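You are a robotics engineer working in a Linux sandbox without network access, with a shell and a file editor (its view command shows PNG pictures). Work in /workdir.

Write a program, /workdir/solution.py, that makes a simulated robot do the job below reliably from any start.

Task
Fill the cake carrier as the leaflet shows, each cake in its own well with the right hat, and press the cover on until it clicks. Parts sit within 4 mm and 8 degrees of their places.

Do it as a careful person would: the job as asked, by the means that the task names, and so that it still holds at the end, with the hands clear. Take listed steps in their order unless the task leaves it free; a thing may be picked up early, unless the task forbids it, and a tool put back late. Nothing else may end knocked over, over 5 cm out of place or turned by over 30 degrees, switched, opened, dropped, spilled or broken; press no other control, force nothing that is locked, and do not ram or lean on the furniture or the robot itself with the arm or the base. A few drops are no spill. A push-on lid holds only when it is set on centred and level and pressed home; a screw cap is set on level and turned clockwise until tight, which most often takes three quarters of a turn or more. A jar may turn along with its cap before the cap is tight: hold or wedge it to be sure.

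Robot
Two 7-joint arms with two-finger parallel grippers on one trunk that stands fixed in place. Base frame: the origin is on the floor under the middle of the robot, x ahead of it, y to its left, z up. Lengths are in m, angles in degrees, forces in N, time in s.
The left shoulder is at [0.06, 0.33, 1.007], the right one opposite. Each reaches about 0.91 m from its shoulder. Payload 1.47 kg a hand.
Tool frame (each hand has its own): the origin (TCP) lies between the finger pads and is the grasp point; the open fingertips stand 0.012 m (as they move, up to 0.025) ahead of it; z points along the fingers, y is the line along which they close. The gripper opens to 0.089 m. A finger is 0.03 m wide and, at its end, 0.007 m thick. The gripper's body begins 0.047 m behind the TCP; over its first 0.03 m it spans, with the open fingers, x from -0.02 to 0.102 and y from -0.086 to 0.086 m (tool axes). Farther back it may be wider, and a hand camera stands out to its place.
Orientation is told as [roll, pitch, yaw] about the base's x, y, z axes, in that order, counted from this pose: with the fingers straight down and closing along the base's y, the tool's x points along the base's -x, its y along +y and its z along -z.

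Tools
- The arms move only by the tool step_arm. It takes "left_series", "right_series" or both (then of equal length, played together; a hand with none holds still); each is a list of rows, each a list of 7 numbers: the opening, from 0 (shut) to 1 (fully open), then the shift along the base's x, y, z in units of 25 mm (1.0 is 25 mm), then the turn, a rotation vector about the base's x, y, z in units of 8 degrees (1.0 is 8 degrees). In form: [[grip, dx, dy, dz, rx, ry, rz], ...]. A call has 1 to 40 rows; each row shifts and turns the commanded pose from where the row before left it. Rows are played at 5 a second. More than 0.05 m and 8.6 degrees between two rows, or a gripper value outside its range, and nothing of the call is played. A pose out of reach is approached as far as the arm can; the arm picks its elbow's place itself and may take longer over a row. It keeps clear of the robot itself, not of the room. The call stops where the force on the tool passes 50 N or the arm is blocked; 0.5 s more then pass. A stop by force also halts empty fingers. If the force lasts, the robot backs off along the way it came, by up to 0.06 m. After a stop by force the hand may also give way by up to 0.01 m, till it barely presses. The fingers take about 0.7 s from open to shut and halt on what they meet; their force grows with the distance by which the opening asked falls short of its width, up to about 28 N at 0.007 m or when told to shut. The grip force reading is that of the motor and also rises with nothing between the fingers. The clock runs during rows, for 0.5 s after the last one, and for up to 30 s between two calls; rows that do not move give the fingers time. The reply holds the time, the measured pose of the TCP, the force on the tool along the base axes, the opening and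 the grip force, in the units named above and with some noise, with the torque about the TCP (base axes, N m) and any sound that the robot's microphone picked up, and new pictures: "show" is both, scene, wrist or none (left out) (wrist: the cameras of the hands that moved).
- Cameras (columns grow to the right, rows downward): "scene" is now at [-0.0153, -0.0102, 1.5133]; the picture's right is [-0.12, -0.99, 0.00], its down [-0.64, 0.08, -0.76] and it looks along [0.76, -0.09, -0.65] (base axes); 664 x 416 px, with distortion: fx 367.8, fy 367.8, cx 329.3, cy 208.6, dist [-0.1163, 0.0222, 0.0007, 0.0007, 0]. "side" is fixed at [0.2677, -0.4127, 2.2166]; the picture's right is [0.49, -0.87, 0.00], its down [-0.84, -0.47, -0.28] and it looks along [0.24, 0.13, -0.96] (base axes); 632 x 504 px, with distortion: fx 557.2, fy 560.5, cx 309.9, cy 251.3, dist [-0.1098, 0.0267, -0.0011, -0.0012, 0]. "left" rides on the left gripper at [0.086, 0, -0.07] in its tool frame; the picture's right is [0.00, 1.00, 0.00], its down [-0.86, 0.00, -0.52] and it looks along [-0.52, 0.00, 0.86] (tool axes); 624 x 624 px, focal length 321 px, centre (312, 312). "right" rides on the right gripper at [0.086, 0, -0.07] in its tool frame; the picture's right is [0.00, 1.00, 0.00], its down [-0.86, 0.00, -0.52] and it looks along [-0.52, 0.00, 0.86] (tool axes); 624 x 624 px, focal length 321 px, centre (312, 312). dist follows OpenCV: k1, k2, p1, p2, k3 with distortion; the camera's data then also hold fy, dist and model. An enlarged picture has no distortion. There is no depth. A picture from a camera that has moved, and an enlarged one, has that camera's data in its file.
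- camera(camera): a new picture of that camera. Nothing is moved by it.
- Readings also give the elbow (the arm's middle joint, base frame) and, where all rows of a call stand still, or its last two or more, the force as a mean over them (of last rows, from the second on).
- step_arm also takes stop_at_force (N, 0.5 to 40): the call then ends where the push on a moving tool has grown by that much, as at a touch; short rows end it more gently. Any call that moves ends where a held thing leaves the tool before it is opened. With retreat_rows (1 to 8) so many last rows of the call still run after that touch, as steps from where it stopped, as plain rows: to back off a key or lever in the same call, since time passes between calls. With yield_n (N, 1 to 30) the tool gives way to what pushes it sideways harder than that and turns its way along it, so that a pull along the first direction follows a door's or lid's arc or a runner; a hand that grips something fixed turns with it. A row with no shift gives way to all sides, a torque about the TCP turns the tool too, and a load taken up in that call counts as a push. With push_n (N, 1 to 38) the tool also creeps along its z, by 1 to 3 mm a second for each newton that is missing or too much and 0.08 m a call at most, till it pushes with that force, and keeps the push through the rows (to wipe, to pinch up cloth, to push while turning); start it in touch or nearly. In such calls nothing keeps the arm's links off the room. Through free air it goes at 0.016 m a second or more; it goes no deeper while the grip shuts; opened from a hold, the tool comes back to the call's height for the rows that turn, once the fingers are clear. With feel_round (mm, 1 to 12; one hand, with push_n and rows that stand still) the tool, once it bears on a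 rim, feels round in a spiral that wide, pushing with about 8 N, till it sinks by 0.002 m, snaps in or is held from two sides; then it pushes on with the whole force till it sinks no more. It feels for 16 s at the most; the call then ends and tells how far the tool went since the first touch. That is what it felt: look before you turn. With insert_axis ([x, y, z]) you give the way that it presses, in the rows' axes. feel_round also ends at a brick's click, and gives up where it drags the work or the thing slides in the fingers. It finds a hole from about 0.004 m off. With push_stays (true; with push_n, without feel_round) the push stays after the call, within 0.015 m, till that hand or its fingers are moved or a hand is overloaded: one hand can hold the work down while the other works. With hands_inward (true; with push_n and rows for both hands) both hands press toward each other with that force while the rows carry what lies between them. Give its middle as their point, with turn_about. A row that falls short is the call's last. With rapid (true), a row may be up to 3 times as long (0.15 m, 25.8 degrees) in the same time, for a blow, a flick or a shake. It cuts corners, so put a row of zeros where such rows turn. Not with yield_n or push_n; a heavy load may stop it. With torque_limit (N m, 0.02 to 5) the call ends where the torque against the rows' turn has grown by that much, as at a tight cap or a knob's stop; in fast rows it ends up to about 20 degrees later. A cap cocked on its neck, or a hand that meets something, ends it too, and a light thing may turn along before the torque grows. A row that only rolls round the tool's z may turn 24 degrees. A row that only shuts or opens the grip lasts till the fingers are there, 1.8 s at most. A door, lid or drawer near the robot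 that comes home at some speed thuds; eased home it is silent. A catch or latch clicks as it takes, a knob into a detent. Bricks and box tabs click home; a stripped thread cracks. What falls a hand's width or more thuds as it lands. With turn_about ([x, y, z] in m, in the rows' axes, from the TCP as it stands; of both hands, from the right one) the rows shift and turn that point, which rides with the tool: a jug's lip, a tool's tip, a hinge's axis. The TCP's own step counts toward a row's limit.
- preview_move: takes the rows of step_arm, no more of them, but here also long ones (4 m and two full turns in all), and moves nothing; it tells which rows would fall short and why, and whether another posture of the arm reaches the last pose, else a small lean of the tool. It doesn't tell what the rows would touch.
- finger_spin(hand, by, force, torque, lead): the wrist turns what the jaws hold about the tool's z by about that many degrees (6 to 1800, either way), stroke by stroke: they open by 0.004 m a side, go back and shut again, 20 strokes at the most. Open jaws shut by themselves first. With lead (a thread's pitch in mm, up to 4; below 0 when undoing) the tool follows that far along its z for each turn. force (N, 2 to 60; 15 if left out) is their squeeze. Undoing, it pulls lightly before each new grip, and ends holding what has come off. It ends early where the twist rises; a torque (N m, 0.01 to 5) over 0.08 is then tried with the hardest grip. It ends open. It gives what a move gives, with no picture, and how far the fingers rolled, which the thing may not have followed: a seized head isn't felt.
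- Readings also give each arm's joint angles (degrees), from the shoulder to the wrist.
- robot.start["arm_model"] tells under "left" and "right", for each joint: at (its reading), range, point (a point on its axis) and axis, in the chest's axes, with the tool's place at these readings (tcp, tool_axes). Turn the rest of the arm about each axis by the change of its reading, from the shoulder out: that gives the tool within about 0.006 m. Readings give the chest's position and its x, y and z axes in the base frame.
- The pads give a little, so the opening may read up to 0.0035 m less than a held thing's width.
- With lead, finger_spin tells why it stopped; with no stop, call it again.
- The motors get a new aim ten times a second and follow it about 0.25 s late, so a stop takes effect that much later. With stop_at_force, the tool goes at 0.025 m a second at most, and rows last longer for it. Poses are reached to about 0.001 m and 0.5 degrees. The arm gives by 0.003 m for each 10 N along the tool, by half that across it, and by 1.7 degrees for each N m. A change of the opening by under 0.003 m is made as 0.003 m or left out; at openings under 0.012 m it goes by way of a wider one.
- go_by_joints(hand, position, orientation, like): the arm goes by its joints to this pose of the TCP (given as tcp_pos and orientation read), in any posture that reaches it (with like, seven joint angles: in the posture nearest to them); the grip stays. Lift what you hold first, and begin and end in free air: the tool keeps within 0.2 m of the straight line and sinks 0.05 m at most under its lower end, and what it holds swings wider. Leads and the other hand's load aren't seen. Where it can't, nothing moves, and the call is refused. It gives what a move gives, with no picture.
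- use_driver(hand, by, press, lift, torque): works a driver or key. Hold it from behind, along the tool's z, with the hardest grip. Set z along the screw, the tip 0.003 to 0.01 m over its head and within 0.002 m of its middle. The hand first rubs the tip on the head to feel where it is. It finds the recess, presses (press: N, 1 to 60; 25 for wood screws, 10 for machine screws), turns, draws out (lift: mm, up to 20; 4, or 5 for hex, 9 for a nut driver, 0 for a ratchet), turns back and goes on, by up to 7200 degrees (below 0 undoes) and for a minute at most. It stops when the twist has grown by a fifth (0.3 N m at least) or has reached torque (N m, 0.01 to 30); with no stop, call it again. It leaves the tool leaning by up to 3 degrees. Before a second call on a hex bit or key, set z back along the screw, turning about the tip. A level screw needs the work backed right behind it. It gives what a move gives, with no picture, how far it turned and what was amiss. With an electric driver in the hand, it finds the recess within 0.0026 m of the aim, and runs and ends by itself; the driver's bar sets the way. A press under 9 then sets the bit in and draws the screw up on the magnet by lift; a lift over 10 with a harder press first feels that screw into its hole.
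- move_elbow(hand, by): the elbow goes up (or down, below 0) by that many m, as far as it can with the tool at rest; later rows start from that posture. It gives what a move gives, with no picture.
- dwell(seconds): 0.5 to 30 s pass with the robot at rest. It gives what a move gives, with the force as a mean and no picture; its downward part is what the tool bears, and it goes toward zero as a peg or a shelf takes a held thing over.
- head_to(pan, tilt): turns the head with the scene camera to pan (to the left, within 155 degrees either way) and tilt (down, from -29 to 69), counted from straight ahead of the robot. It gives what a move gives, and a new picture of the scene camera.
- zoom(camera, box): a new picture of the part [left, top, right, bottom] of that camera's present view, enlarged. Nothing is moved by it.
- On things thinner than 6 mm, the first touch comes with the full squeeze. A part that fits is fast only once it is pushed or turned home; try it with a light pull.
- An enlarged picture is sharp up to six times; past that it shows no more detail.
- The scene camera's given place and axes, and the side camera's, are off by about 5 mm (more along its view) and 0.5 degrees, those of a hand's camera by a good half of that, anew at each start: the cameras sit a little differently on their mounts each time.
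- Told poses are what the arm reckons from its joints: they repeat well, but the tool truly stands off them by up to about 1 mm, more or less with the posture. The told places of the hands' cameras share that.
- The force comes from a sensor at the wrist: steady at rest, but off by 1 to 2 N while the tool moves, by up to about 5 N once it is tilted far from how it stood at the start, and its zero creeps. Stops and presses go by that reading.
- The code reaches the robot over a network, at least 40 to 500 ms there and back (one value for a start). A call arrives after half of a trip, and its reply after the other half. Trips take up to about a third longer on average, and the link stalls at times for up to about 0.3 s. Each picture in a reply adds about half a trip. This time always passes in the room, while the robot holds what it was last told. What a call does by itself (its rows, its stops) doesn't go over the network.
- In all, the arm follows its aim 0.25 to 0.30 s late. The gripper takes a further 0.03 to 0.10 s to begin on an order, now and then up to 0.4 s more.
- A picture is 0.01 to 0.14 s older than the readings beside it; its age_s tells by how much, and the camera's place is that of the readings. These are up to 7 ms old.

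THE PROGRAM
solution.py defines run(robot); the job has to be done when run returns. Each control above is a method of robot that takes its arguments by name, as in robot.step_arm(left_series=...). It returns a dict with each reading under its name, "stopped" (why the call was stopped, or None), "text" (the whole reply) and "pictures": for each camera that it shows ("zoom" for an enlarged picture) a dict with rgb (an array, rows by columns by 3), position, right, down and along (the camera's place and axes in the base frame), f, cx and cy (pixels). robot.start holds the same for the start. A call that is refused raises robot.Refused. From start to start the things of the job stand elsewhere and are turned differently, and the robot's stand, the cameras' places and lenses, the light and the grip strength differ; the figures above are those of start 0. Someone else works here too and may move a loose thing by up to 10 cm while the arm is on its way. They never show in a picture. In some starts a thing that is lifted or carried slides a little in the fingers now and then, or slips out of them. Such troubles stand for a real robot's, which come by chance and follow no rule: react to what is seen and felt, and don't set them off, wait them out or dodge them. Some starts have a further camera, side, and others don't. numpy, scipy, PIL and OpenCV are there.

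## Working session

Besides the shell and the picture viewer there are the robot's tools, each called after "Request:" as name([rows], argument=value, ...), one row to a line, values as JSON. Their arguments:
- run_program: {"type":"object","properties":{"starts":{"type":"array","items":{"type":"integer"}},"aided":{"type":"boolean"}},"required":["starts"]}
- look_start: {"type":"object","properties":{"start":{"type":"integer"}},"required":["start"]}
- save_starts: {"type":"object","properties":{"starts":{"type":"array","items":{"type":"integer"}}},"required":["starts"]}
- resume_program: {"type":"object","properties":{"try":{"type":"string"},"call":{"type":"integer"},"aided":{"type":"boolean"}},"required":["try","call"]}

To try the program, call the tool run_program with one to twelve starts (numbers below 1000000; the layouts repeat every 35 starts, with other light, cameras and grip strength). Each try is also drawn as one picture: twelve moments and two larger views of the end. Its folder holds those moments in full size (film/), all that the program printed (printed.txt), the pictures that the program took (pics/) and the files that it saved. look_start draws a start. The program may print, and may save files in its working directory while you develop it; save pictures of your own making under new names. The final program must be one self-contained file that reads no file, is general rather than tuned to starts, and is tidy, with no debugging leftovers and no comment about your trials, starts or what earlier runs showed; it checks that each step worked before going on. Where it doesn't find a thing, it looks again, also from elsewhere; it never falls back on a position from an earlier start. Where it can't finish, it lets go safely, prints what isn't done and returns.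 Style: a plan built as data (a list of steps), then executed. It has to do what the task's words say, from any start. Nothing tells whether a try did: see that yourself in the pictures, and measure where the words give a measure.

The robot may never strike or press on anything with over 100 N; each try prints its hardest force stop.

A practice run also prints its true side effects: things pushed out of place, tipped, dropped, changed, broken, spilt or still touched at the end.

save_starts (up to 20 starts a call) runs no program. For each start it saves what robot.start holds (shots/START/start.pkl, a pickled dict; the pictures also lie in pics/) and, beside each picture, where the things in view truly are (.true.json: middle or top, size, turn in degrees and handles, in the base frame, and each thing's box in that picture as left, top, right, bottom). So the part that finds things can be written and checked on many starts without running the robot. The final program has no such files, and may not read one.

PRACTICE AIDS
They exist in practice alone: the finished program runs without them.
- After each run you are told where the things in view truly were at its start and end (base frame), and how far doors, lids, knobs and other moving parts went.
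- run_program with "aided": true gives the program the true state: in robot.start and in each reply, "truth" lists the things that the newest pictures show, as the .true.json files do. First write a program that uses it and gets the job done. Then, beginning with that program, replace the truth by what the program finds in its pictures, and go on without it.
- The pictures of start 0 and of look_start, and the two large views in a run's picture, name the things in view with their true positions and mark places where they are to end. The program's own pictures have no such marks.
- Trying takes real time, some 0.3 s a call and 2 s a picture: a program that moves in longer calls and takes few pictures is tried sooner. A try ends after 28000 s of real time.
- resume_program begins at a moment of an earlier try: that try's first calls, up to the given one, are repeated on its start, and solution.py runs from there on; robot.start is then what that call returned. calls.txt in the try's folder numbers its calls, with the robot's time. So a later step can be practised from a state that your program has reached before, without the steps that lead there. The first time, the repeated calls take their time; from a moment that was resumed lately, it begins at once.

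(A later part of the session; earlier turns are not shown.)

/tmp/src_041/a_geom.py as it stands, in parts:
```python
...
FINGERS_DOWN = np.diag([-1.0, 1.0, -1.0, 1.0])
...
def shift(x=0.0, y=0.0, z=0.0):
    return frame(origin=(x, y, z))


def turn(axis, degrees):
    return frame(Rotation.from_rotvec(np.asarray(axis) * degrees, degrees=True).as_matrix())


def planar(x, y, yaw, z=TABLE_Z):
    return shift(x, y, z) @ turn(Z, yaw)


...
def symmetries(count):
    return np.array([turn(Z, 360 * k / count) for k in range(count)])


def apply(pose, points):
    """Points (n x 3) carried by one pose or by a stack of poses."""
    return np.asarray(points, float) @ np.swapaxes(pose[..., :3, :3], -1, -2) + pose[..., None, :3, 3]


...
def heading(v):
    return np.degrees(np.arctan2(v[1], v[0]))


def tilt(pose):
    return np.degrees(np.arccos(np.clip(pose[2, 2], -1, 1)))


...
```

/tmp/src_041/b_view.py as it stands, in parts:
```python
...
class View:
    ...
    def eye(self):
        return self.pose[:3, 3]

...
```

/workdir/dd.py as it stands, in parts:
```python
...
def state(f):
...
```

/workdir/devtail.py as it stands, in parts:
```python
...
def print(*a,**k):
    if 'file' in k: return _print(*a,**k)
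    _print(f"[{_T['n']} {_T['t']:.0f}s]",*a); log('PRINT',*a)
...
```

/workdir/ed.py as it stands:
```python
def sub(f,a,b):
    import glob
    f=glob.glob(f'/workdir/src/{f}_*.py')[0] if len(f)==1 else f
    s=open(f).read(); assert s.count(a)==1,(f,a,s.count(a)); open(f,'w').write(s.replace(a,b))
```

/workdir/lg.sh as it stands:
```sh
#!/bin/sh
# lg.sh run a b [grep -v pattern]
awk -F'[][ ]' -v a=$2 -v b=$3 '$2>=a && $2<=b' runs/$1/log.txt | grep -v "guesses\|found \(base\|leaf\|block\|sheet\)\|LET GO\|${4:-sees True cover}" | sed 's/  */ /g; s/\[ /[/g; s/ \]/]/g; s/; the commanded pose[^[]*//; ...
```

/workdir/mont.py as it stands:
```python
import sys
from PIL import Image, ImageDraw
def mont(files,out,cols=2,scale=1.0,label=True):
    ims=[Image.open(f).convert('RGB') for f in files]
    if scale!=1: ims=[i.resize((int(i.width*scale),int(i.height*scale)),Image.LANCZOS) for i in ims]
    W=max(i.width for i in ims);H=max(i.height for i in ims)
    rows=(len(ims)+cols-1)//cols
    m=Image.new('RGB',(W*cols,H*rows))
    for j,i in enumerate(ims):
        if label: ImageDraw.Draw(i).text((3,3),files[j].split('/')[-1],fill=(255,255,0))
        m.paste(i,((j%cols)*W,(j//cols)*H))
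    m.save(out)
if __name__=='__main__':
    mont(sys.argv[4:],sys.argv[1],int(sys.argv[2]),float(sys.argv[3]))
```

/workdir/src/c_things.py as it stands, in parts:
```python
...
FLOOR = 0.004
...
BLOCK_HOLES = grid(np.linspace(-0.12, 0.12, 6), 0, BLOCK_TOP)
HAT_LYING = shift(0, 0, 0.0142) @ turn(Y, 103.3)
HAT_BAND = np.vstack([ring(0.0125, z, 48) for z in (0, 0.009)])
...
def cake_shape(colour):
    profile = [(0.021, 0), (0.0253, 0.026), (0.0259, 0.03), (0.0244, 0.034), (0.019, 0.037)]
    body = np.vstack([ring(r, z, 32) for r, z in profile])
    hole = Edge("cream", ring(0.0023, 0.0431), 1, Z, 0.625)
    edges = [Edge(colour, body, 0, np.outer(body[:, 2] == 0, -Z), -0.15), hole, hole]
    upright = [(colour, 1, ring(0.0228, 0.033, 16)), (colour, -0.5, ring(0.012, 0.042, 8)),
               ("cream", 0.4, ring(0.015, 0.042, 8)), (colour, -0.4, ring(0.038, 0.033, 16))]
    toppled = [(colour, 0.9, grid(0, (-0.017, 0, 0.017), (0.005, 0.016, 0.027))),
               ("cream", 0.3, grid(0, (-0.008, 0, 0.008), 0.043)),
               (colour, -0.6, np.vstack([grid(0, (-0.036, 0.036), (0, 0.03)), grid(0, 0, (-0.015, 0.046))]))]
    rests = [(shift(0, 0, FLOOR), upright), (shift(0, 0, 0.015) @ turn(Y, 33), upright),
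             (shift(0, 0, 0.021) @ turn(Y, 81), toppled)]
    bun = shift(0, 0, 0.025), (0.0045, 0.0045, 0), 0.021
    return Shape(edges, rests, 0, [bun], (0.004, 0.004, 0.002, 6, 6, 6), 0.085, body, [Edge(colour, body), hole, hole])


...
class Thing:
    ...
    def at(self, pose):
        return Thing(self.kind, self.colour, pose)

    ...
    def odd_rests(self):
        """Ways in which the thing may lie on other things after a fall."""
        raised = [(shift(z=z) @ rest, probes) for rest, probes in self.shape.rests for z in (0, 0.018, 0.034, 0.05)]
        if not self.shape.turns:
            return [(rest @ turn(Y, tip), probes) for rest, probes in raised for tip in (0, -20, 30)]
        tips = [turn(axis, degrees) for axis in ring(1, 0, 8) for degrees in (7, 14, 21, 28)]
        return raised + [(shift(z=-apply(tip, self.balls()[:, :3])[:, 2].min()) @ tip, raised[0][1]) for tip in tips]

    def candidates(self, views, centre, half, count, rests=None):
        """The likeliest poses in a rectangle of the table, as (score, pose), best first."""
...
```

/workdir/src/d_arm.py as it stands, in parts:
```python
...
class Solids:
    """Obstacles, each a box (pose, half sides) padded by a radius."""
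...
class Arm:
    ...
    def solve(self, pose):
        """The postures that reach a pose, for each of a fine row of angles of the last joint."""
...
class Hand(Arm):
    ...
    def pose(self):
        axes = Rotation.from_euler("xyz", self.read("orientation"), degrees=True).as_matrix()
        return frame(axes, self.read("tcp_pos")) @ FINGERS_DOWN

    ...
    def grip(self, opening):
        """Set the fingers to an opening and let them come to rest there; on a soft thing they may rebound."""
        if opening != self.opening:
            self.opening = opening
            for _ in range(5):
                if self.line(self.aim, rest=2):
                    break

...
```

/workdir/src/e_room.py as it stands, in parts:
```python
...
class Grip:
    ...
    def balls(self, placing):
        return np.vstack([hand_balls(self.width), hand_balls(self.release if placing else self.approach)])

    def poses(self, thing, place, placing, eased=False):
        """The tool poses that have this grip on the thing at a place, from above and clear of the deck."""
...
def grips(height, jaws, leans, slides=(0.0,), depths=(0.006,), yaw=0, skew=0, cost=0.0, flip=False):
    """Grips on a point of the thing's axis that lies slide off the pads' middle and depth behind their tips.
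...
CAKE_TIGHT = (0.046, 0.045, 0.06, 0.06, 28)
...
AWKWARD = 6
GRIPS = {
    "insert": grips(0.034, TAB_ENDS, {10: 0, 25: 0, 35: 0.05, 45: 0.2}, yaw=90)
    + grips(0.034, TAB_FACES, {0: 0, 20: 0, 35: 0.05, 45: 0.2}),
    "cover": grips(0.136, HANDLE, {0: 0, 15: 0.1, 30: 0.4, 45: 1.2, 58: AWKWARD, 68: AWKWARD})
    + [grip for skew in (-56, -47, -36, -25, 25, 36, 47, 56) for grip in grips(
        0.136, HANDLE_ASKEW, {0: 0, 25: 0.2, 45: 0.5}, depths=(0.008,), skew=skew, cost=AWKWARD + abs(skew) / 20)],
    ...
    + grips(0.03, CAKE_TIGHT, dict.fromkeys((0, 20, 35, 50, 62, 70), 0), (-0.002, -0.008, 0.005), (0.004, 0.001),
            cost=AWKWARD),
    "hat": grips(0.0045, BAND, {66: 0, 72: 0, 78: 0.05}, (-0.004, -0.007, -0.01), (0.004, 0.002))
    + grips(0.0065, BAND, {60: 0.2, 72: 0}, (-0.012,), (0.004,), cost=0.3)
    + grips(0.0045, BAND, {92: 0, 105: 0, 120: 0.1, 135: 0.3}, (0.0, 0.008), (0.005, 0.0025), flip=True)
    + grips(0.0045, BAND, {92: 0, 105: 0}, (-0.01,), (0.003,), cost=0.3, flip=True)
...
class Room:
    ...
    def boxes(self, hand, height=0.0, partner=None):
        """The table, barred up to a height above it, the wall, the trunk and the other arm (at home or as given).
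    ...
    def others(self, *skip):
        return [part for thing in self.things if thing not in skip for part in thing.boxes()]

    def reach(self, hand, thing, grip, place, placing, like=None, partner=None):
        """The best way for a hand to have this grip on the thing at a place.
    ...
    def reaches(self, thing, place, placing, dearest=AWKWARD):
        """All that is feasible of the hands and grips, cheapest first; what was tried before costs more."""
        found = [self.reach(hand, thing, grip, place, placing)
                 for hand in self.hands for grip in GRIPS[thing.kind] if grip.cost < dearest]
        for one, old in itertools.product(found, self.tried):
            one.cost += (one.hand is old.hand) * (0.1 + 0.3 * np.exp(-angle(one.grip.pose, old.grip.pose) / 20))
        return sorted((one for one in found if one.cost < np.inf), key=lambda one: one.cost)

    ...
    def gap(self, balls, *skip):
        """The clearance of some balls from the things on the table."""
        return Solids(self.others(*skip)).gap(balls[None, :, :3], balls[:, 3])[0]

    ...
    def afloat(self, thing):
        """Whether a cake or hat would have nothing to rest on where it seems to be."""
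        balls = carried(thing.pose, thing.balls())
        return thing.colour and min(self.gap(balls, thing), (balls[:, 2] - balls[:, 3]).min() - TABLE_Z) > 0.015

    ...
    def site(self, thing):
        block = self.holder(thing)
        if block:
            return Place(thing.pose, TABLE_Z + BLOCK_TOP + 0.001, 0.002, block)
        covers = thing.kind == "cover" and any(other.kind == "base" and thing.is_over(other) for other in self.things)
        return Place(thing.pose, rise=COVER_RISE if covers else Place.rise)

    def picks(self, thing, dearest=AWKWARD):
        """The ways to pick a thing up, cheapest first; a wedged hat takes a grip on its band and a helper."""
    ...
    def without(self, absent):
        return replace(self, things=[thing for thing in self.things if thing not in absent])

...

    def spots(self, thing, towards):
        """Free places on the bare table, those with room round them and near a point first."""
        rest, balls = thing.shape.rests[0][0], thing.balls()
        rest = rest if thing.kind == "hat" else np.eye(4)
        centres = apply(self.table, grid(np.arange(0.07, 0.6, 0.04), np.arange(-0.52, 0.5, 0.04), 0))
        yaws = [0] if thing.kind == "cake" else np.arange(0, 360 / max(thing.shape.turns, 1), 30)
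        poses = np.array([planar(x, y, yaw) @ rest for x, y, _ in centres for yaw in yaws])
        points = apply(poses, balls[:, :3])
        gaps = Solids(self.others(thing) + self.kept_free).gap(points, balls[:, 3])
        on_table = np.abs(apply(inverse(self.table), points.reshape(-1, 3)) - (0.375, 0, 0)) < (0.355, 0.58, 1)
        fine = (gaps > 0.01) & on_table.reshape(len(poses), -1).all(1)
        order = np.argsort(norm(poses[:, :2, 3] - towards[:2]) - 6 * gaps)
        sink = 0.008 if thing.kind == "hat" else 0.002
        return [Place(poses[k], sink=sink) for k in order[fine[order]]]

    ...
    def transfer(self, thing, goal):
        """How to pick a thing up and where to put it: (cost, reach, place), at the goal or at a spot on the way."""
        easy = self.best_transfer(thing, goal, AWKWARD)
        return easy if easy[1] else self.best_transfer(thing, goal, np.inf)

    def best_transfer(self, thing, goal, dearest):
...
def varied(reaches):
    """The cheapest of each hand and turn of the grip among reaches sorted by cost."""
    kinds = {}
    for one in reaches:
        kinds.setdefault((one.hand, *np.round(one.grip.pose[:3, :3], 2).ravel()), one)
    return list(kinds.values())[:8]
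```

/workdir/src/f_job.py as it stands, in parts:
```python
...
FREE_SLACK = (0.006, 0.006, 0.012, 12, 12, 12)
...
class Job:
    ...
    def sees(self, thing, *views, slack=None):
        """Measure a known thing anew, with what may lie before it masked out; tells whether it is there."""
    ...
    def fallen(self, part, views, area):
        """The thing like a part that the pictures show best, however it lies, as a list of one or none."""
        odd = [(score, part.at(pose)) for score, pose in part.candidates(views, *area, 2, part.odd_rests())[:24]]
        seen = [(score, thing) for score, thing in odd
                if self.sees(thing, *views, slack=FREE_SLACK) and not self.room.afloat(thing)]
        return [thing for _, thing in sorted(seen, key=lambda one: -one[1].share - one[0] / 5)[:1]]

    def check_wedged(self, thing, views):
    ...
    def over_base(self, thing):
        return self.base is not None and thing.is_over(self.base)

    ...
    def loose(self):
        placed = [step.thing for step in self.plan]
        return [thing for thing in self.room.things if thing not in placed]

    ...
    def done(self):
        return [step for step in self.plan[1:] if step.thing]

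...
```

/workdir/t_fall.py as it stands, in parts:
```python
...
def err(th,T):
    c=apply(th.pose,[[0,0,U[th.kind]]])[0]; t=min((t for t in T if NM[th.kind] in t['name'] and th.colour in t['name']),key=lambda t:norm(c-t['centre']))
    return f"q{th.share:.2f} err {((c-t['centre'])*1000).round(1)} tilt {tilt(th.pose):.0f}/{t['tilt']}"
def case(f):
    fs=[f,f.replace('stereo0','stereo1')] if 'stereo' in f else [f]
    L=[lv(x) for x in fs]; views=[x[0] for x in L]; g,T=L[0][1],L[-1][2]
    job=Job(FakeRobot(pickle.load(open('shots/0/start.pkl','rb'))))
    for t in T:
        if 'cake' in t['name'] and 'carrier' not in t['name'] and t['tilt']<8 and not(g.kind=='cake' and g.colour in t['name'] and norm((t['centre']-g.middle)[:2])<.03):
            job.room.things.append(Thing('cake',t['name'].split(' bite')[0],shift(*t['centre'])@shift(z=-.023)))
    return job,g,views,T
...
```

```bash
cd /workdir && cp /tmp/final_v1.py solution.py; for s in 8 11 14; do echo "== $s"; grep -h "cake" runs/056_start$s/log.txt | grep "ttilt \([2-9][0-9]\|1[0-9][0-9]\)\|INJECT\|PRINT" | cut -c1-200 | head -14; done
```

```text
== 8
[139 268s] INJECT DROP lemon cake [0.025, 0.02, 0.02]
[145 279s] PRINT the lemon cake slipped out of the fingers
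[173 326s]   closer lemon cake [ 0.764 -0.028  0.766] 2 ['lemon cake q0.68 at [ 0.758 -0.027  0.765] tilt 137 err [-0.4 -1.4  0.6] ttilt 133']
[173 326s]   found lemon cake q0.68 at [ 0.758 -0.027  0.765] tilt 137 err [-0.4 -1.4  0.6] ttilt 133
[281 544s] PRINT there is no way to take the lemon cake
[302 586s]   closer lemon cake [ 0.753 -0.023  0.772] 2 ['lemon cake q0.99 at [ 0.759 -0.028  0.766] tilt 135 err [ 0.5 -2.4  2.2] ttilt 133']
[302 586s]   found lemon cake q0.99 at [ 0.759 -0.028  0.766] tilt 135 err [ 0.5 -2.4  2.2] ttilt 133
[326 642s] PRINT there is no way to take the lemon cake
[345 688s]   closer lemon cake [ 0.756 -0.032  0.765] 2 ['lemon cake q0.98 at [ 0.759 -0.028  0.766] tilt 135 err [ 0.5 -2.3  2.3] ttilt 133']
[345 688s]   found lemon cake q0.98 at [ 0.759 -0.028  0.766] tilt 135 err [ 0.5 -2.3  2.3] ttilt 133
[374 756s] PRINT there is no way to take the lemon cake
[393 801s]   closer lemon cake [ 0.755 -0.031  0.766] 2 ['lemon cake q0.99 at [ 0.758 -0.028  0.765] tilt 135 err [ 0.4 -2.2  1.5] ttilt 133']
[393 801s]   found lemon cake q0.99 at [ 0.758 -0.028  0.765] tilt 135 err [ 0.4 -2.2  1.5] ttilt 133
[416 853s] PRINT there is no way to take the lemon cake
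== 11
[161 301s] INJECT DROP red velvet cake [-0.02, 0.03, 0.03]
[167 312s] PRINT the red velvet cake slipped out of the fingers
[194 358s]   closer red velvet cake [ 0.636 -0.031  0.766] 2 ['red velvet cake q0.46 at [ 0.632 -0.038  0.774] tilt 103 err [0.9 4.1 5.7] ttilt 132']
[197 363s]   sees False red velvet cake q0.04 at [ 0.704 -0.058  0.846] tilt 2 err [ 72.6 -15.9  78.5] ttilt 132
[204 375s]   closer red velvet cake [ 0.704 -0.058  0.848] 2 ['red velvet cake q0.54 at [ 0.627 -0.042  0.773] tilt 109 err [-3.8 -0.4  4.7] ttilt 132']
[204 375s]   found red velvet cake q0.54 at [ 0.627 -0.042  0.773] tilt 109 err [-3.8 -0.4  4.7] ttilt 132
[236 442s]   sees True red velvet cake q0.46 at [ 0.626 -0.04   0.769] tilt 107 err [-4.6  1.9  1.1] ttilt 132
[236 442s] PRINT there is no way to take the red velvet cake
[257 480s]   closer red velvet cake [ 0.633 -0.035  0.772] 2 ['red velvet cake q0.47 at [ 0.63  -0.037  0.77 ] tilt 141 err [-1.2  5.   1.9] ttilt 132']
[260 486s]   sees True red velvet cake q0.51 at [ 0.627 -0.041  0.772] tilt 104 err [-4.   1.   4.4] ttilt 132
[260 486s]   sees False red velvet cake q0.05 at [ 0.704 -0.058  0.846] tilt 2 err [ 72.6 -15.9  78.5] ttilt 132
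[267 497s]   closer red velvet cake [ 0.704 -0.058  0.848] 2 ['red velvet cake q0.54 at [ 0.628 -0.043  0.775] tilt 108 err [-2.8 -1.4  7.2] ttilt 132']
[267 497s]   found red velvet cake q0.54 at [ 0.628 -0.043  0.775] tilt 108 err [-2.8 -1.4  7.2] ttilt 132
[299 566s]   sees False red velvet cake q0.27 at [ 0.628 -0.043  0.775] tilt 108 err [-2.8 -1.4  7.2] ttilt 132
== 14
[77 134s] INJECT DROP lemon cake [0.025, -0.02, 0.03]
[83 144s] PRINT the lemon cake slipped out of the fingers
[240 404s] INJECT DROP chocolate cake [-0.03, 0.0, 0.02]
[246 414s] PRINT the chocolate cake slipped out of the fingers
[273 451s]   closer chocolate cake [0.74  0.035 0.769] 2 ['chocolate cake q0.95 at [0.738 0.035 0.772] tilt 80 err [ 0.9 -0.8  3.9] ttilt 81']
[273 451s]   found chocolate cake q0.95 at [0.738 0.035 0.772] tilt 80 err [ 0.9 -0.8  3.9] ttilt 81
[303 503s] PRINT there is no way to take the chocolate cake
[323 535s]   closer chocolate cake [0.74  0.035 0.769] 2 ['chocolate cake q0.92 at [0.738 0.035 0.772] tilt 79 err [ 1.1 -0.9  4.2] ttilt 81']
[323 535s]   found chocolate cake q0.92 at [0.738 0.035 0.772] tilt 79 err [ 1.1 -0.9  4.2] ttilt 81
[346 583s] PRINT there is no way to take the chocolate cake
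[366 614s]   closer chocolate cake [0.74  0.035 0.769] 2 ['chocolate cake q0.91 at [0.739 0.035 0.771] tilt 80 err [ 1.5 -0.9  2.9] ttilt 81']
[366 614s]   found chocolate cake q0.91 at [0.739 0.035 0.771] tilt 80 err [ 1.5 -0.9  2.9] ttilt 81
[389 663s] PRINT there is no way to take the chocolate cake
[409 693s]   closer chocolate cake [0.74  0.035 0.769] 2 ['chocolate cake q0.91 at [0.738 0.035 0.772] tilt 78 err [ 1.3 -0.6  3.8] ttilt 81']
```

```bash
cd /workdir && for s in 8 11 14; do ls runs/056_start$s/v | grep "stereo.*cake.*jpg\|closer.*cake.*jpg" | tr '\n' ' '; echo; done; W=190 ./lg.sh 056_start12 140 175
```

```text
0022_closer_red_velvet_cake.jpg 0173_stereo0_lemon_cake.jpg 0173_stereo1_lemon_cake.jpg 0176_closer_red_velvet_cake.jpg 0179_closer_chocolate_cake.jpg 0302_stereo0_lemon_cake.jpg 0302_stereo1_lemon_cake.jpg 0345_stereo0_lemon_cake.jpg 0345_stereo1_lemon_cake.jpg 0350_closer_chocolate_cake.jpg 0393_stereo0_lemon_cake.jpg 0393_stereo1_lemon_cake.jpg 0436_stereo0_lemon_cake.jpg 0436_stereo1_lemon_cake.jpg 0479_stereo0_lemon_cake.jpg 0479_stereo1_lemon_cake.jpg 0484_closer_chocolate_cake.jpg 0527_stereo0_lemon_cake.jpg 0527_stereo1_lemon_cake.jpg 
0018_closer_red_velvet_cake.jpg 0023_closer_red_velvet_cake.jpg 0194_stereo0_red_velvet_cake.jpg 0194_stereo1_red_velvet_cake.jpg 0197_closer_red_velvet_cake.jpg 0204_stereo0_red_velvet_cake.jpg 0204_stereo1_red_velvet_cake.jpg 0257_stereo0_red_velvet_cake.jpg 0257_stereo1_red_velvet_cake.jpg 0260_closer_red_velvet_cake.jpg 0267_stereo0_red_velvet_cake.jpg 0267_stereo1_red_velvet_cake.jpg 0320_stereo0_red_velvet_cake.jpg 0320_stereo1_red_velvet_cake.jpg 0323_closer_red_velvet_cake.jpg 0371_stereo0_red_velvet_cake.jpg 0371_stereo1_red_velvet_cake.jpg 0374_closer_red_velvet_cake.jpg 0381_stereo0_red_velvet_cake.jpg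 0381_stereo1_red_velvet_cake.jpg 0388_stereo0_red_velvet_cake.jpg 0388_stereo1_red_velvet_cake.jpg 0396_stereo0_red_velvet_cake.jpg 0396_stereo1_red_velvet_cake.jpg 0400_closer_lemon_cake.jpg 0445_closer_red_velvet_cake.jpg 0452_stereo0_red_velvet_cake.jpg 0452_stereo1_red_velvet_cake.jpg 0456_closer_lemon_cake.jpg 0504_stereo0_red_velvet_cake.jpg 0504_stereo1_red_velvet_cake.jpg 0507_closer_red_velvet_cake.jpg 0513_stereo0_red_velvet_cake.jpg 0513_stereo1_red_velvet_cake.jpg 0521_stereo0_red_velvet_cake.jpg 0521_stereo1_red_velvet_cake.jpg 
0110_stereo0_lemon_cake.jpg 0110_stereo1_lemon_cake.jpg 0113_closer_red_velvet_cake.jpg 0273_stereo0_chocolate_cake.jpg 0273_stereo1_chocolate_cake.jpg 0323_stereo0_chocolate_cake.jpg 0323_stereo1_chocolate_cake.jpg 0366_stereo0_chocolate_cake.jpg 0366_stereo1_chocolate_cake.jpg 0409_stereo0_chocolate_cake.jpg 0409_stereo1_chocolate_cake.jpg 0458_stereo0_chocolate_cake.jpg 0458_stereo1_chocolate_cake.jpg 0502_stereo0_chocolate_cake.jpg 0502_stereo1_chocolate_cake.jpg 
[141] hold True lemon cake q0.85 at [0.74 -0.072 0.847] tilt 2 err [-0.1 0.4 0.2] ttilt 2 shift [-0.2 0. -0.1] [-0.7 1.2 -0.8] w 0.0459 1.9
[143] sees True insert q0.88 at [0.691 -0.002 0.765] tilt 0 err [1.4 -1.7 -0.1] ttilt 0 dyaw -0.2
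[146] lower short 0.1 xy [0.5 -0.1] ang 0.5 F [0. 0.8 2.1] w 0.0459
[150] sees True lemon cake q0.95 at [0.74 -0.072 0.767] tilt 1 err [0.3 -0.2 0.] ttilt 0
[152] DO red velvet cake
[152] transfer red velvet cake [0.485 0.354 0.769] 1.1 left lean 10 w0.046 cost 0.3 tool-tilt 11 
[152] transfer red velvet cake [0.51 0.181 0.769] 1.1 left lean 10 w0.046 cost 0.3 tool-tilt 10 
[152] transfer red velvet cake [0.51 0.181 0.769] 1.1 left lean 10 w0.046 cost 0.3 tool-tilt 10 
[156] sees True red velvet cake q0.89 at [0.508 0.181 0.767] tilt 1 err [0.4 -0. 0.3] ttilt 0
[159] lower short -0.1 xy [0.7 -0.4] ang 0.3 F [-0.3 0.4 0.4] w 0.0656
[164] hold True red velvet cake q0.74 at [0.731 0.003 0.845] tilt 3 err [0.3 -0.5 0.7] ttilt 3 shift [-0.8 0. 2.1] [0.2 2.8 -0.1] w 0.0456 2.1
[166] sees True insert q0.85 at [0.691 -0.002 0.765] tilt 0 err [1.3 -0.5 -0.2] ttilt 0 dyaw -0.0
[166] PRINT the red velvet cake does not go into its place
[169] hold True red velvet cake q0.70 at [0.509 0.181 0.847] tilt 1 err [0.4 -0.3 0.9] ttilt 1 shift [0.3 -0. -0.2] [0.1 0.3 -0.1] w 0.0456 2.0
[172] lower short 0.9 xy [0.4 -0.2] ang 0.4 F [-0.1 0.2 0.3] w 0.0456
```

```bash
cd /workdir && python mont.py /tmp/m56.png 3 0.7 runs/056_start8/v/0302_stereo0*.jpg runs/056_start11/v/0194_stereo0*.jpg runs/056_start14/v/0273_stereo0*.jpg runs/056_start8/v/0302_stereo1*.jpg runs/056_start11/v/0194_stereo1*.jpg runs/056_start14/v/0273_stereo1*.jpg; ls runs/056_start{8,11,14}/st | tr '\n' ' '
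```

```text
runs/056_start11/st: 0050_insert.pkl 0093_cake.pkl 0121_cake.pkl 0144_cake.pkl 0230_dig.pkl 0293_dig.pkl 0350_dig.pkl 0427_dig.pkl 0483_dig.pkl 0547_dig.pkl  runs/056_start14/st: 0039_insert.pkl 0063_cake.pkl 0135_dig.pkl 0152_cake.pkl 0177_cake.pkl 0203_cake.pkl 0226_cake.pkl 0303_dig.pkl 0346_dig.pkl 0389_dig.pkl 0438_dig.pkl 0482_dig.pkl 0526_dig.pkl  runs/056_start8/st: 0069_insert.pkl 0095_cake.pkl 0124_cake.pkl 0203_cake.pkl 0229_cake.pkl 0255_cake.pkl 0281_cake.pkl 0326_cake.pkl 0374_cake.pkl 0416_cake.pkl 0459_cake.pkl 0508_cake.pkl 0550_cake.pkl 
```

View /tmp/m56.png

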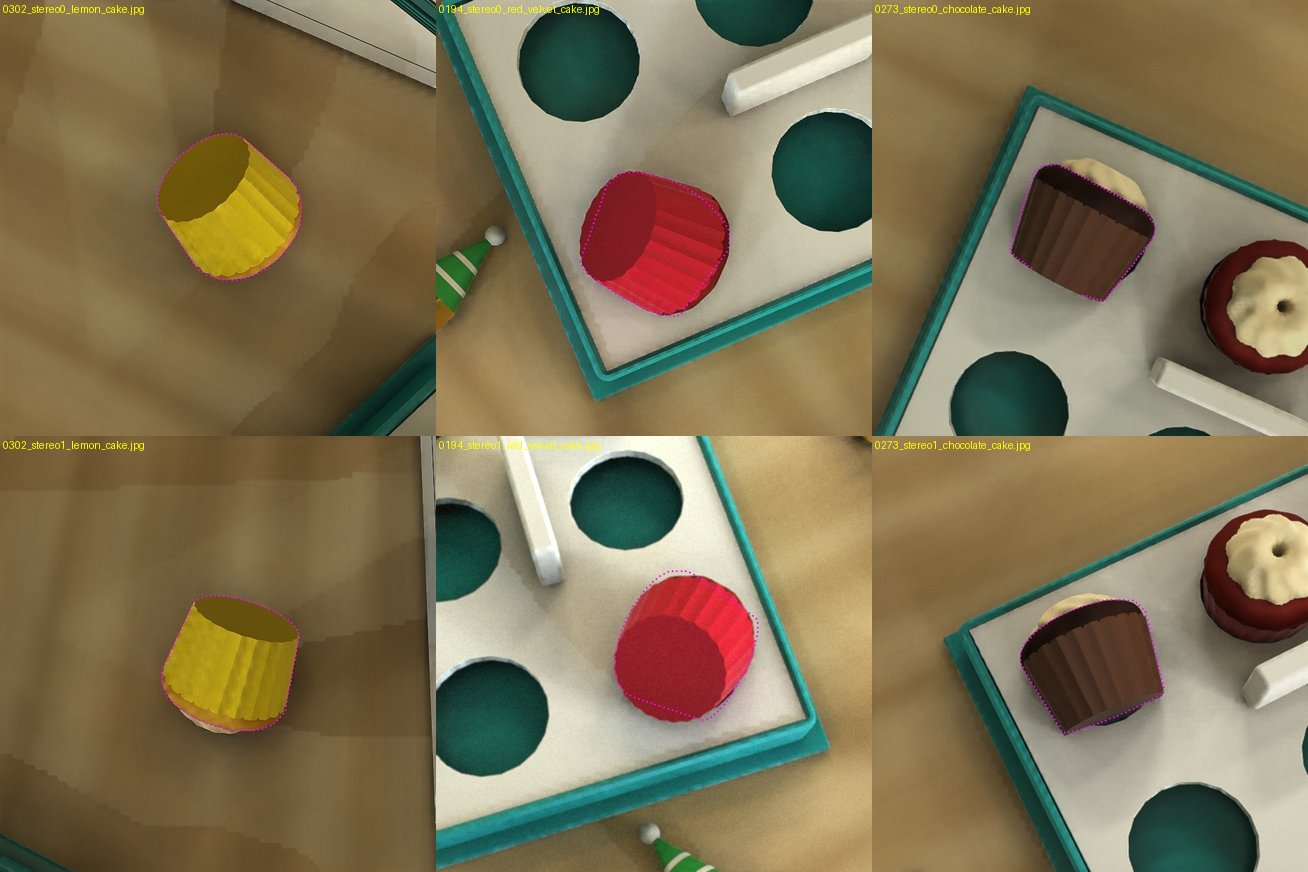

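```bash
cd /workdir && W=190 ./lg.sh 056_start14 300 303; cat > a.py <<'E'
from dd import *
job=state('runs/056_start14/st/0303_dig.pkl'); room=job.room
th=next(t for t in job.loose() if t.kind=='cake' and job.over_base(t))
print(th,tilt(th.pose),heading(th.pose[:,2]),th.pose[:3,3])
d=lambda p:f"{p.hand.name[0]}{tilt(p.grip.pose@FINGERS_DOWN):.0f}:{p.cost:.1f}"
P=room.picks(th,np.inf); print([d(p) for p in P])
parts=[s.thing for s in job.done() if s.colour]
r2=room.without(parts); P2=r2.picks(th,np.inf); print([d(p) for p in P2])
print(r2.transfer(th,None)[0])
for g in GRIPS['cake']:
    if tilt(g.pose@FINGERS_DOWN)>60:
        ps=g.poses(th,room.site(th),False); B=g.balls(False)
        if len(ps):
            S=Solids(room.others(th)); gaps=S.gap(apply(ps,B[:,:3]),B[:,3]); k=gaps.argmax()
            worst=min((t for t in room.things if t is not th),key=lambda t:Solids(t.boxes()).gap(apply(ps[k:k+1],B[:,:3]),B[:,3])[0])
            print(round(tilt(g.pose@FINGERS_DOWN)),g.cost,len(ps),(gaps.max()*1000).round(1),worst,[len(h.solve(ps[k])) for h in room.hands],[len(h.solve(shift(z=.08)@ps[k])) for h in room.hands])
E
python a.py
```

```text
[300] closer blue hat [0.58 -0.189 0.753] 1 ['blue hat q0.83 at [0.585 -0.178 0.751] tilt 103 err [0.5 -0.3 -0.5] ttilt 104']
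[303] closer blue hat [0.735 -0.459 0.753] 1 ['blue hat q0.85 at [0.742 -0.464 0.751] tilt 103 err [-0. -0.6 0.7] ttilt 103']
[303] found blue hat q0.83 at [0.585 -0.178 0.751] tilt 103 err [0.5 -0.3 -0.5] ttilt 104
[303] found blue hat q0.85 at [0.742 -0.464 0.751] tilt 103 err [-0. -0.6 0.7] ttilt 103
[303] DIG OUT chocolate cake
[303] transfer chocolate cake [0.74 0.035 0.772] inf NONE 
[303] transfer chocolate cake [0.74 0.035 0.772] inf NONE 
[303] SET ASIDE chocolate cake
[303] transfer chocolate cake [0.74 0.035 0.772] inf NONE 
[303] CLEARING None None
[303] PRINT there is no way to take the chocolate cake
chocolate cake 80.00960605508065 -0.6221092772637727 [0.7153 0.0355 0.7679]
[]
[]
inf
70 1.0 3 3.3 insert [0, 0] [0, 0]
70 1.2 3 5.2 insert [0, 0] [0, 0]
70 1.12 3 2.4 insert [0, 0] [0, 0]
70 1.32 3 4.4 insert [0, 0] [0, 0]
62 6.0 5 3.6 insert [0, 0] [0, 0]
62 6.2 5 6.4 insert [0, 0] [0, 0]
62 6.12 5 1.7 insert [0, 0] [0, 0]
62 6.32 5 4.6 insert [0, 0] [0, 0]
62 6.24 5 5.7 insert [0, 0] [0, 0]
62 6.44 5 8.6 insert [0, 0] [0, 0]
70 6.0 5 5.6 insert [0, 0] [0, 0]
70 6.2 5 8.6 insert [0, 0] [0, 0]
70 6.12 5 4.6 insert [0, 0] [0, 0]
70 6.32 5 7.5 insert [0, 0] [0, 0]
70 6.24 5 6.8 insert [0, 0] [0, 0]
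70 6.44 5 9.7 red velvet cake [0, 0] [0, 0]
```

```bash
cd /workdir && cp -r src /tmp/src_056 && python - <<'E'
from ed import *
sub('c',"HAT_LYING = ","CAKE_LYING = shift(0, 0, 0.021) @ turn(Y, 81)\nHAT_LYING = ")
sub('c',"""    rests = [(shift(0, 0, FLOOR), upright), (shift(0, 0, 0.015) @ turn(Y, 33), upright),
             (shift(0, 0, 0.021) @ turn(Y, 81), toppled)]
""","""    rests = [(shift(0, 0, FLOOR), upright), (shift(0, 0, 0.015) @ turn(Y, 33), upright), (CAKE_LYING, toppled)]
""")
sub('e',"""            cost=AWKWARD),
    "hat":""","""            cost=AWKWARD)
    + grips(0.024, CAKE_TIGHT, dict.fromkeys(range(85, 150, 15), 0), (0, -0.007, 0.007), (0.005, 0.002),
            cost=AWKWARD, flip=True),
    "hat":""")
sub('e','''    def spots(self, thing, towards):
        """Free places on the bare table, those with room round them and near a point first."""
        rest, balls = thing.shape.rests[0][0], thing.balls()
        rest = rest if thing.kind == "hat" else np.eye(4)
''','''    def spots(self, thing, towards, rest=np.eye(4)):
        """Free places on the bare table, those with room round them and near a point first."""
        rest, balls = HAT_LYING if thing.kind == "hat" else rest, thing.balls()
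''')
sub('e','''yaws = [0] if thing.kind == "cake" else np.arange(0, 360 / max(thing.shape.turns, 1), 30)''','''yaws = np.arange(0, 360 / max(thing.shape.turns, 1), 30) if thing.shape.turns or tilt(rest) else [0]''')
sub('e','''        easy = self.best_transfer(thing, goal, AWKWARD)
        return easy if easy[1] else self.best_transfer(thing, goal, np.inf)
''','''        for dearest in (AWKWARD, np.inf):
            best = self.best_transfer(thing, goal, dearest)
            if best[1]:
                return best
        return self.turn_over(thing) if thing.kind == "cake" and tilt(thing.pose) > 45 else best

    def turn_over(self, cake):
        """A transfer that lays a fallen cake on its side, such that a plain grip can then set it upright."""
        options, spots = [(np.inf, None, None)], self.spots(cake, cake.middle, CAKE_LYING)[:300]
        picks = varied(one for one in self.picks(cake, np.inf) if spots and len(one.grip.poses(cake, spots[0], True)))
        for spot, pick in itertools.product(spots, picks):
            cost = pick.cost + self.reach(pick.hand, cake, pick.grip, spot, True).cost
            if cost < np.inf:
                options += [(cost + onward.cost, pick, spot) for onward in self.reaches(cake, spot, False)[:1]]
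            if len(options) > 20:
                break
        return min(options, key=lambda option: option[0])
''')
E
cat > a.py <<'E'
from dd import *
d=lambda p:f"{p.hand.name[0]}{tilt(p.grip.pose@FINGERS_DOWN):.0f}:{p.cost:.1f}" if p else None
for f in ('056_start14/st/0303_dig','056_start8/st/0326_cake','056_start11/st/0230_dig'):
    job=state(f'runs/{f}.pkl'); room=job.room
    th=max((t for t in job.loose() if t.kind=='cake'),key=lambda t:tilt(t.pose))
    c=apply(th.pose,[[0,0,.023]])[0]
    for tl,z in ((81,c[2]),(133,.764 if 'start8' in f else .768),(178,.763 if 'start8' in f else .772)):
      for hd in range(0,360,90):
        th.pose=planar(c[0],c[1],hd,z)@turn(Y,tl)@shift(z=-.023); out=[]; t=time.time()
        for k in range(3):
            r=room.transfer(th,None); out.append(d(r[1]))
            if not r[1]: break
            th.pose=r[2].pose
            if tilt(th.pose)<1: break
        print(f,tl,hd,out,f'{time.time()-t:.1f}s')
E
python a.py
```

```text
056_start14/st/0303_dig 81 0 ['l100:6.7', 'l35:0.4'] 2.6s
056_start14/st/0303_dig 81 90 ['l62:6.8'] 0.6s
056_start14/st/0303_dig 81 180 ['l70:2.0'] 0.2s
056_start14/st/0303_dig 81 270 ['r50:7.5'] 0.5s
056_start14/st/0303_dig 133 0 ['l145:7.2', 'l35:0.4'] 2.5s
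056_start14/st/0303_dig 133 90 ['l115:7.8', 'l35:0.5'] 3.4s
056_start14/st/0303_dig 133 180 ['l115:7.6', 'l35:0.4'] 3.1s
056_start14/st/0303_dig 133 270 [None] 0.5s
056_start14/st/0303_dig 178 0 ['l130:7.6', 'l35:0.5'] 4.2s
056_start14/st/0303_dig 178 90 ['l130:7.7', 'l70:1.3'] 3.2s
056_start14/st/0303_dig 178 180 ['l145:7.2', 'l70:1.3'] 3.2s
056_start14/st/0303_dig 178 270 ['l130:7.4', 'l35:0.5'] 4.3s
056_start8/st/0326_cake 81 0 ['r100:6.2', 'l35:1.1'] 4.0s
056_start8/st/0326_cake 81 90 ['l35:1.1'] 0.2s
056_start8/st/0326_cake 81 180 ['r35:0.7'] 0.5s
056_start8/st/0326_cake 81 270 ['r45:1.0'] 0.2s
056_start8/st/0326_cake 133 0 ['r145:6.3', 'l35:1.0'] 2.6s
056_start8/st/0326_cake 133 90 ['r130:6.5', 'l35:1.1'] 3.3s
056_start8/st/0326_cake 133 180 ['r85:6.5', 'r45:0.6'] 3.4s
056_start8/st/0326_cake 133 270 ['r85:6.4', 'r45:0.6'] 3.5s
056_start8/st/0326_cake 178 0 ['r145:6.3', 'l35:1.0'] 3.6s
056_start8/st/0326_cake 178 90 ['r145:6.4', 'l45:1.2'] 3.4s
056_start8/st/0326_cake 178 180 ['r145:6.3', 'l45:1.2'] 3.6s
056_start8/st/0326_cake 178 270 ['r145:6.4', 'l35:1.0'] 3.5s
056_start11/st/0230_dig 81 0 ['r70:1.7'] 0.1s
056_start11/st/0230_dig 81 90 ['r70:1.7'] 0.2s
056_start11/st/0230_dig 81 180 ['r70:1.9'] 0.2s
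056_start11/st/0230_dig 81 270 ['r70:1.7'] 0.2s
056_start11/st/0230_dig 133 0 ['r130:7.0', 'r35:0.6'] 2.9s
056_start11/st/0230_dig 133 90 ['r130:7.0', 'r35:0.6'] 3.1s
056_start11/st/0230_dig 133 180 ['r130:7.2', 'r35:0.6'] 3.2s
056_start11/st/0230_dig 133 270 ['r130:7.1', 'r35:0.6'] 3.1s
056_start11/st/0230_dig 178 0 ['r130:7.8', 'r35:0.6'] 3.3s
056_start11/st/0230_dig 178 90 ['l145:7.4', 'l45:0.5'] 3.1s
056_start11/st/0230_dig 178 180 ['r130:7.8', 'r35:0.6'] 3.2s
056_start11/st/0230_dig 178 270 ['r130:8.0', 'r35:0.6'] 3.1s
```

```bash
cd /workdir && cat t_fall.py
```

```text
from dd import *
import re
U={'cake':.023,'hat':.016,'insert':.021,'cover':.071}; NM={'cake':'cake','hat':'hat pick','insert':'insert','cover':'cover'}
def err(th,T):
    c=apply(th.pose,[[0,0,U[th.kind]]])[0]; t=min((t for t in T if NM[th.kind] in t['name'] and th.colour in t['name']),key=lambda t:norm(c-t['centre']))
    return f"q{th.share:.2f} err {((c-t['centre'])*1000).round(1)} tilt {tilt(th.pose):.0f}/{t['tilt']}"
def case(f):
    fs=[f,f.replace('stereo0','stereo1')] if 'stereo' in f else [f]
    L=[lv(x) for x in fs]; views=[x[0] for x in L]; g,T=L[0][1],L[-1][2]
    job=Job(FakeRobot(pickle.load(open('shots/0/start.pkl','rb'))))
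    for t in T:
        if 'cake' in t['name'] and 'carrier' not in t['name'] and t['tilt']<8 and not(g.kind=='cake' and g.colour in t['name'] and norm((t['centre']-g.middle)[:2])<.03):
            job.room.things.append(Thing('cake',t['name'].split(' bite')[0],shift(*t['centre'])@shift(z=-.023)))
    return job,g,views,T
if __name__=='__main__':
  ims=[]
  for f in sys.argv[1:]:
    job,g,views,T=case(f); t0=time.time(); big=g.shape.turns
    area=g.middle,(.1,.1) if big else (.045,.045)
    a=find(views[:1],g,*area,2); r=job.fallen(g,views,area)
    print(f[9:-4],'| flat',[err(x,T) for x in a[:1]],'| odd',[err(x,T) for x in r],f'{time.time()-t0:.0f}s')
    for v in views:
        if r: ims.append(over(v,r[0].middle,.22 if big else .05,[(r[0].shape.tipped_edges or r[0].shape.edges,r[0].pose,(255,0,255))],300))
  ims+=[ims[0]*0]*(-len(ims)%5); cv2.imwrite('pics/m.png',np.vstack([np.hstack(ims[i:i+5]) for i in range(0,len(ims),5)])[:,:,::-1])
```

```bash
cd /workdir && cat > a.py <<'E'
from t_fall import *
import dd
F=[f for f in sorted(glob.glob('runs/056_start11/v/*stereo0*cake.pkl'))][:10]+sorted(glob.glob('runs/056_start8/v/*stereo0*cake.pkl'))[:2]
for f in F:
    job,g,views,T=case(f)
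    t=max((t for t in T if 'cake' in t['name'] and g.colour in t['name']),key=lambda t:t['tilt'])
    area=np.array(t['centre']),(.045,.045)
    top=g.shape.rests[2][1]
    out=[]
    for z in (0.04,0.044):
      C=g.candidates(views,*area,2,[(shift(z=z)@turn(Y,133),top)])
      for s,p in C[:1]:
        th=g.at(p); job.sees(th,*views,slack=FREE_SLACK); out.append(f"s{s:.2f} h{heading(p[:,2]):.0f}>{heading(th.pose[:,2]):.0f} "+err(th,T))
    best=[]
    for hd in range(0,360,30):
        th=g.at(planar(*t['centre'][:2],hd,t['centre'][2])@turn(Y,133)@shift(z=-.023)); job.sees(th,*views,slack=FREE_SLACK); best.append(th)
    b=max(best,key=lambda x:x.share)
    C=g.candidates(views,*area,2,g.odd_rests())
    print(f[9:24],out,'| best',f'h{heading(b.pose[:,2]):.0f}',err(b,T),len(C),round(float(C[min(23,len(C)-1)][0]),2) if C else None)
E
python a.py
```

```text
start11/v/0194_ ['s1.03 h30>30 q0.24 err [14.6 11.4 -3.7] tilt 133/132', 's0.99 h45>45 q0.32 err [ 8.9 17.9  0.3] tilt 133/132'] | best h-55 q1.00 err [-0.4  0.7  1.2] tilt 134/132 69 0.75
start11/v/0204_ ['s1.07 h45>45 q0.28 err [ 8.9 14.9 -3.7] tilt 133/132', 's1.12 h45>45 q0.28 err [ 8.9 14.9  0.3] tilt 133/132'] | best h-56 q1.00 err [-0.8  0.5  0. ] tilt 136/132 69 0.73
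start11/v/0257_ ['s1.02 h15>15 q0.23 err [19.2  1.4 -3.7] tilt 133/132', 's1.02 h45>45 q0.28 err [11.9 11.9  0.3] tilt 133/132'] | best h-55 q0.99 err [-0.5  0.5  1.5] tilt 134/132 70 0.75
start11/v/0267_ ['s1.09 h45>45 q0.19 err [ 8.9 14.9 -3.7] tilt 133/132', 's1.08 h45>45 q0.30 err [ 8.9 14.9  0.3] tilt 133/132'] | best h-56 q1.00 err [-0.3  0.1  0.9] tilt 135/132 68 0.72
start11/v/0320_ ['s1.03 h15>15 q0.12 err [19.2  1.4 -3.7] tilt 133/132', 's1.03 h30>30 q0.24 err [14.6 11.4  0.3] tilt 133/132'] | best h-55 q1.00 err [-0.3  0.5  1.5] tilt 134/132 68 0.75
start11/v/0371_ ['s1.01 h15>15 q0.17 err [19.2  1.4 -3.7] tilt 133/132', 's1.00 h30>30 q0.16 err [14.6 14.4  0.3] tilt 133/132'] | best h-55 q0.99 err [-0.4  0.8  1.5] tilt 134/132 70 0.76
start11/v/0381_ ['s0.95 h-15>-15 q0.14 err [ 16.2 -10.4  -3.7] tilt 133/132', 's0.98 h15>15 q0.11 err [19.2 10.4  0.3] tilt 133/132'] | best h-55 q0.99 err [-0.2  0.3  1.2] tilt 135/132 66 0.73
start11/v/0388_ [] | best h0 q0.00 err [0. 0. 0.] tilt 133/132 0 None
start11/v/0396_ ['s0.97 h15>15 q0.12 err [19.2  7.4 -3.7] tilt 133/132', 's0.99 h15>15 q0.22 err [16.2 10.4  0.3] tilt 133/132'] | best h-55 q0.99 err [-0.2  0.3  2.3] tilt 134/132 67 0.74
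start11/v/0452_ ['s0.98 h15>15 q0.06 err [22.2  7.4 -3.7] tilt 133/132', 's0.96 h15>15 q0.07 err [19.2 10.4  0.3] tilt 133/132'] | best h-55 q0.99 err [-0.2  0.4  1.2] tilt 133/132 66 0.72
start8/v/0173_s ['s0.96 h105>105 q0.33 err [ 1.6 16.2  0.3] tilt 133/133', 's0.95 h105>105 q0.34 err [ 1.6 16.2  4.3] tilt 133/133'] | best h-106 q0.80 err [-0.3 -1.5  0.5] tilt 138/133 39 0.67
start8/v/0302_s ['s0.90 h-135>-108 q1.00 err [ 0.5 -2.4  2.2] tilt 135/133', 's0.94 h-105>-108 q1.00 err [ 0.5 -2.4  2.2] tilt 135/133'] | best h-108 q0.99 err [ 0.5 -2.4  2.2] tilt 135/133 40 0.7
```

```bash
cd /workdir && python - <<'E'
from ed import *
sub('c',"HAT_LYING = ","CAKE_OVERTURNED = np.vstack([symmetries(12) @ turn(Y, 133), [turn(Y, 178)]]) @ shift(z=-0.025)\nHAT_LYING = ")
sub('f','''        odd = [(score, part.at(pose)) for score, pose in part.candidates(views, *area, 2, part.odd_rests())[:24]]
        seen = [(score, thing) for score, thing in odd
                if self.sees(thing, *views, slack=FREE_SLACK) and not self.room.afloat(thing)]
        return [thing for _, thing in sorted(seen, key=lambda one: -one[1].share - one[0] / 5)[:1]]
''','''        def best(candidates):
            odd = [(score, part.at(pose)) for score, pose in candidates]
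            seen = [(score, thing) for score, thing in odd
                    if self.sees(thing, *views, slack=FREE_SLACK) and not self.room.afloat(thing)]
            return [thing for _, thing in sorted(seen, key=lambda one: -one[1].share - one[0] / 5)[:1]]

        found = best(part.candidates(views, *area, 2, part.odd_rests())[:24])
        if found and part.kind == "cake":
            return best([(0.3, found[0].pose)] + [(0, pose) for pose in shift(*found[0].middle) @ CAKE_OVERTURNED])
        return found
''')
E
python t_fall.py $(ls runs/056_start11/v/*stereo0*cake.pkl | head -7) $(ls runs/056_start8/v/*stereo0*cake.pkl | head -2) $(ls runs/056_start14/v/*stereo0*cake.pkl | head -2) $(ls runs/0{31,55}_start*/v/*stereo0*cake.pkl runs/056_start{7,12}/v/*stereo0*cake.pkl 2>/dev/null) | sed 's/| flat.*| odd/|/' | cut -c1-150
```

```text
start11/v/0194_stereo0_red_velvet_cake | ['q1.00 err [-0.4  0.7  1.2] tilt 134/132'] 2s
start11/v/0204_stereo0_red_velvet_cake | ['q1.00 err [-0.7  0.4  0.2] tilt 136/132'] 1s
start11/v/0257_stereo0_red_velvet_cake | ['q0.99 err [-0.4  0.5  1.5] tilt 134/132'] 2s
start11/v/0267_stereo0_red_velvet_cake | ['q1.00 err [-0.3  0.1  0.9] tilt 135/132'] 1s
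start11/v/0320_stereo0_red_velvet_cake | ['q1.00 err [-0.3  0.5  1.5] tilt 134/132'] 2s
start11/v/0371_stereo0_red_velvet_cake | ['q0.99 err [-0.5  0.8  1.5] tilt 134/132'] 2s
start11/v/0381_stereo0_red_velvet_cake | ['q0.99 err [-0.3  0.3  1.3] tilt 134/132'] 1s
start8/v/0173_stereo0_lemon_cake | ['q0.77 err [-0.3 -1.5  0.5] tilt 138/133'] 1s
start8/v/0302_stereo0_lemon_cake | ['q1.00 err [ 0.5 -2.4  2.2] tilt 135/133'] 1s
start14/v/0110_stereo0_lemon_cake | [] 2s
start14/v/0273_stereo0_chocolate_cake | ['q0.95 err [ 0.9 -0.8  3.9] tilt 80/81'] 1s
start0/v/0159_stereo0_chocolate_cake | ['q0.92 err [0.6 1.2 1.6] tilt 1/0'] 2s
start12/v/0299_stereo0_chocolate_cake | ['q0.71 err [ 0.2 -1.   0.4] tilt 81/81'] 2s
start2/v/0242_stereo0_chocolate_cake | ['q0.91 err [-0.8  0.6  2.7] tilt 4/4'] 2s
start4/v/0211_stereo0_lemon_cake | ['q0.93 err [-0.1  0.1  1.5] tilt 34/34'] 2s
start7/v/0130_stereo0_red_velvet_cake | ['q0.83 err [-0.6  1.2  0.5] tilt 77/81'] 2s
start0/v/0166_stereo0_chocolate_cake | ['q0.93 err [-0.2  1.1  1.1] tilt 0/0'] 2s
start12/v/0251_stereo0_chocolate_cake | ['q0.87 err [ 0.8 -0.8  1.3] tilt 56/56'] 2s
start12/v/0533_stereo0_lemon_cake | ['q0.88 err [ 1.5 -0.6  0.7] tilt 26/26'] 2s
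start12/v/0577_stereo0_lemon_cake | ['q0.89 err [ 1.4 -1.   1.9] tilt 26/26'] 2s
start2/v/0238_stereo0_chocolate_cake | ['q0.89 err [-0.5  0.8  1.6] tilt 3/3'] 2s
start3/v/0227_stereo0_lemon_cake | [] 2s
start3/v/0238_stereo0_red_velvet_cake | ['q0.92 err [-0.9  0.1  2.6] tilt 0/0'] 2s
start4/v/0203_stereo0_lemon_cake | ['q0.59 err [-1.3 -1.5  2. ] tilt 165/34'] 2s
start7/v/0134_stereo0_red_velvet_cake | ['q0.79 err [ 0.5  0.3 -1.6] tilt 79/81'] 2s
start7/v/0180_stereo0_red_velvet_cake | ['q0.79 err [-0.1  0.3 -1.1] tilt 79/81'] 2s
start7/v/0227_stereo0_red_velvet_cake | ['q0.78 err [-1.3  1.4  2.6] tilt 75/81'] 1s
start12/v/0279_stereo0_chocolate_cake | ['q0.69 err [ 1.8 -0.3  0.5] tilt 84/81'] 2s
start7/v/0135_stereo0_red_velvet_cake | ['q0.71 err [ 0.7 -0.7  1.4] tilt 87/81'] 2s
```

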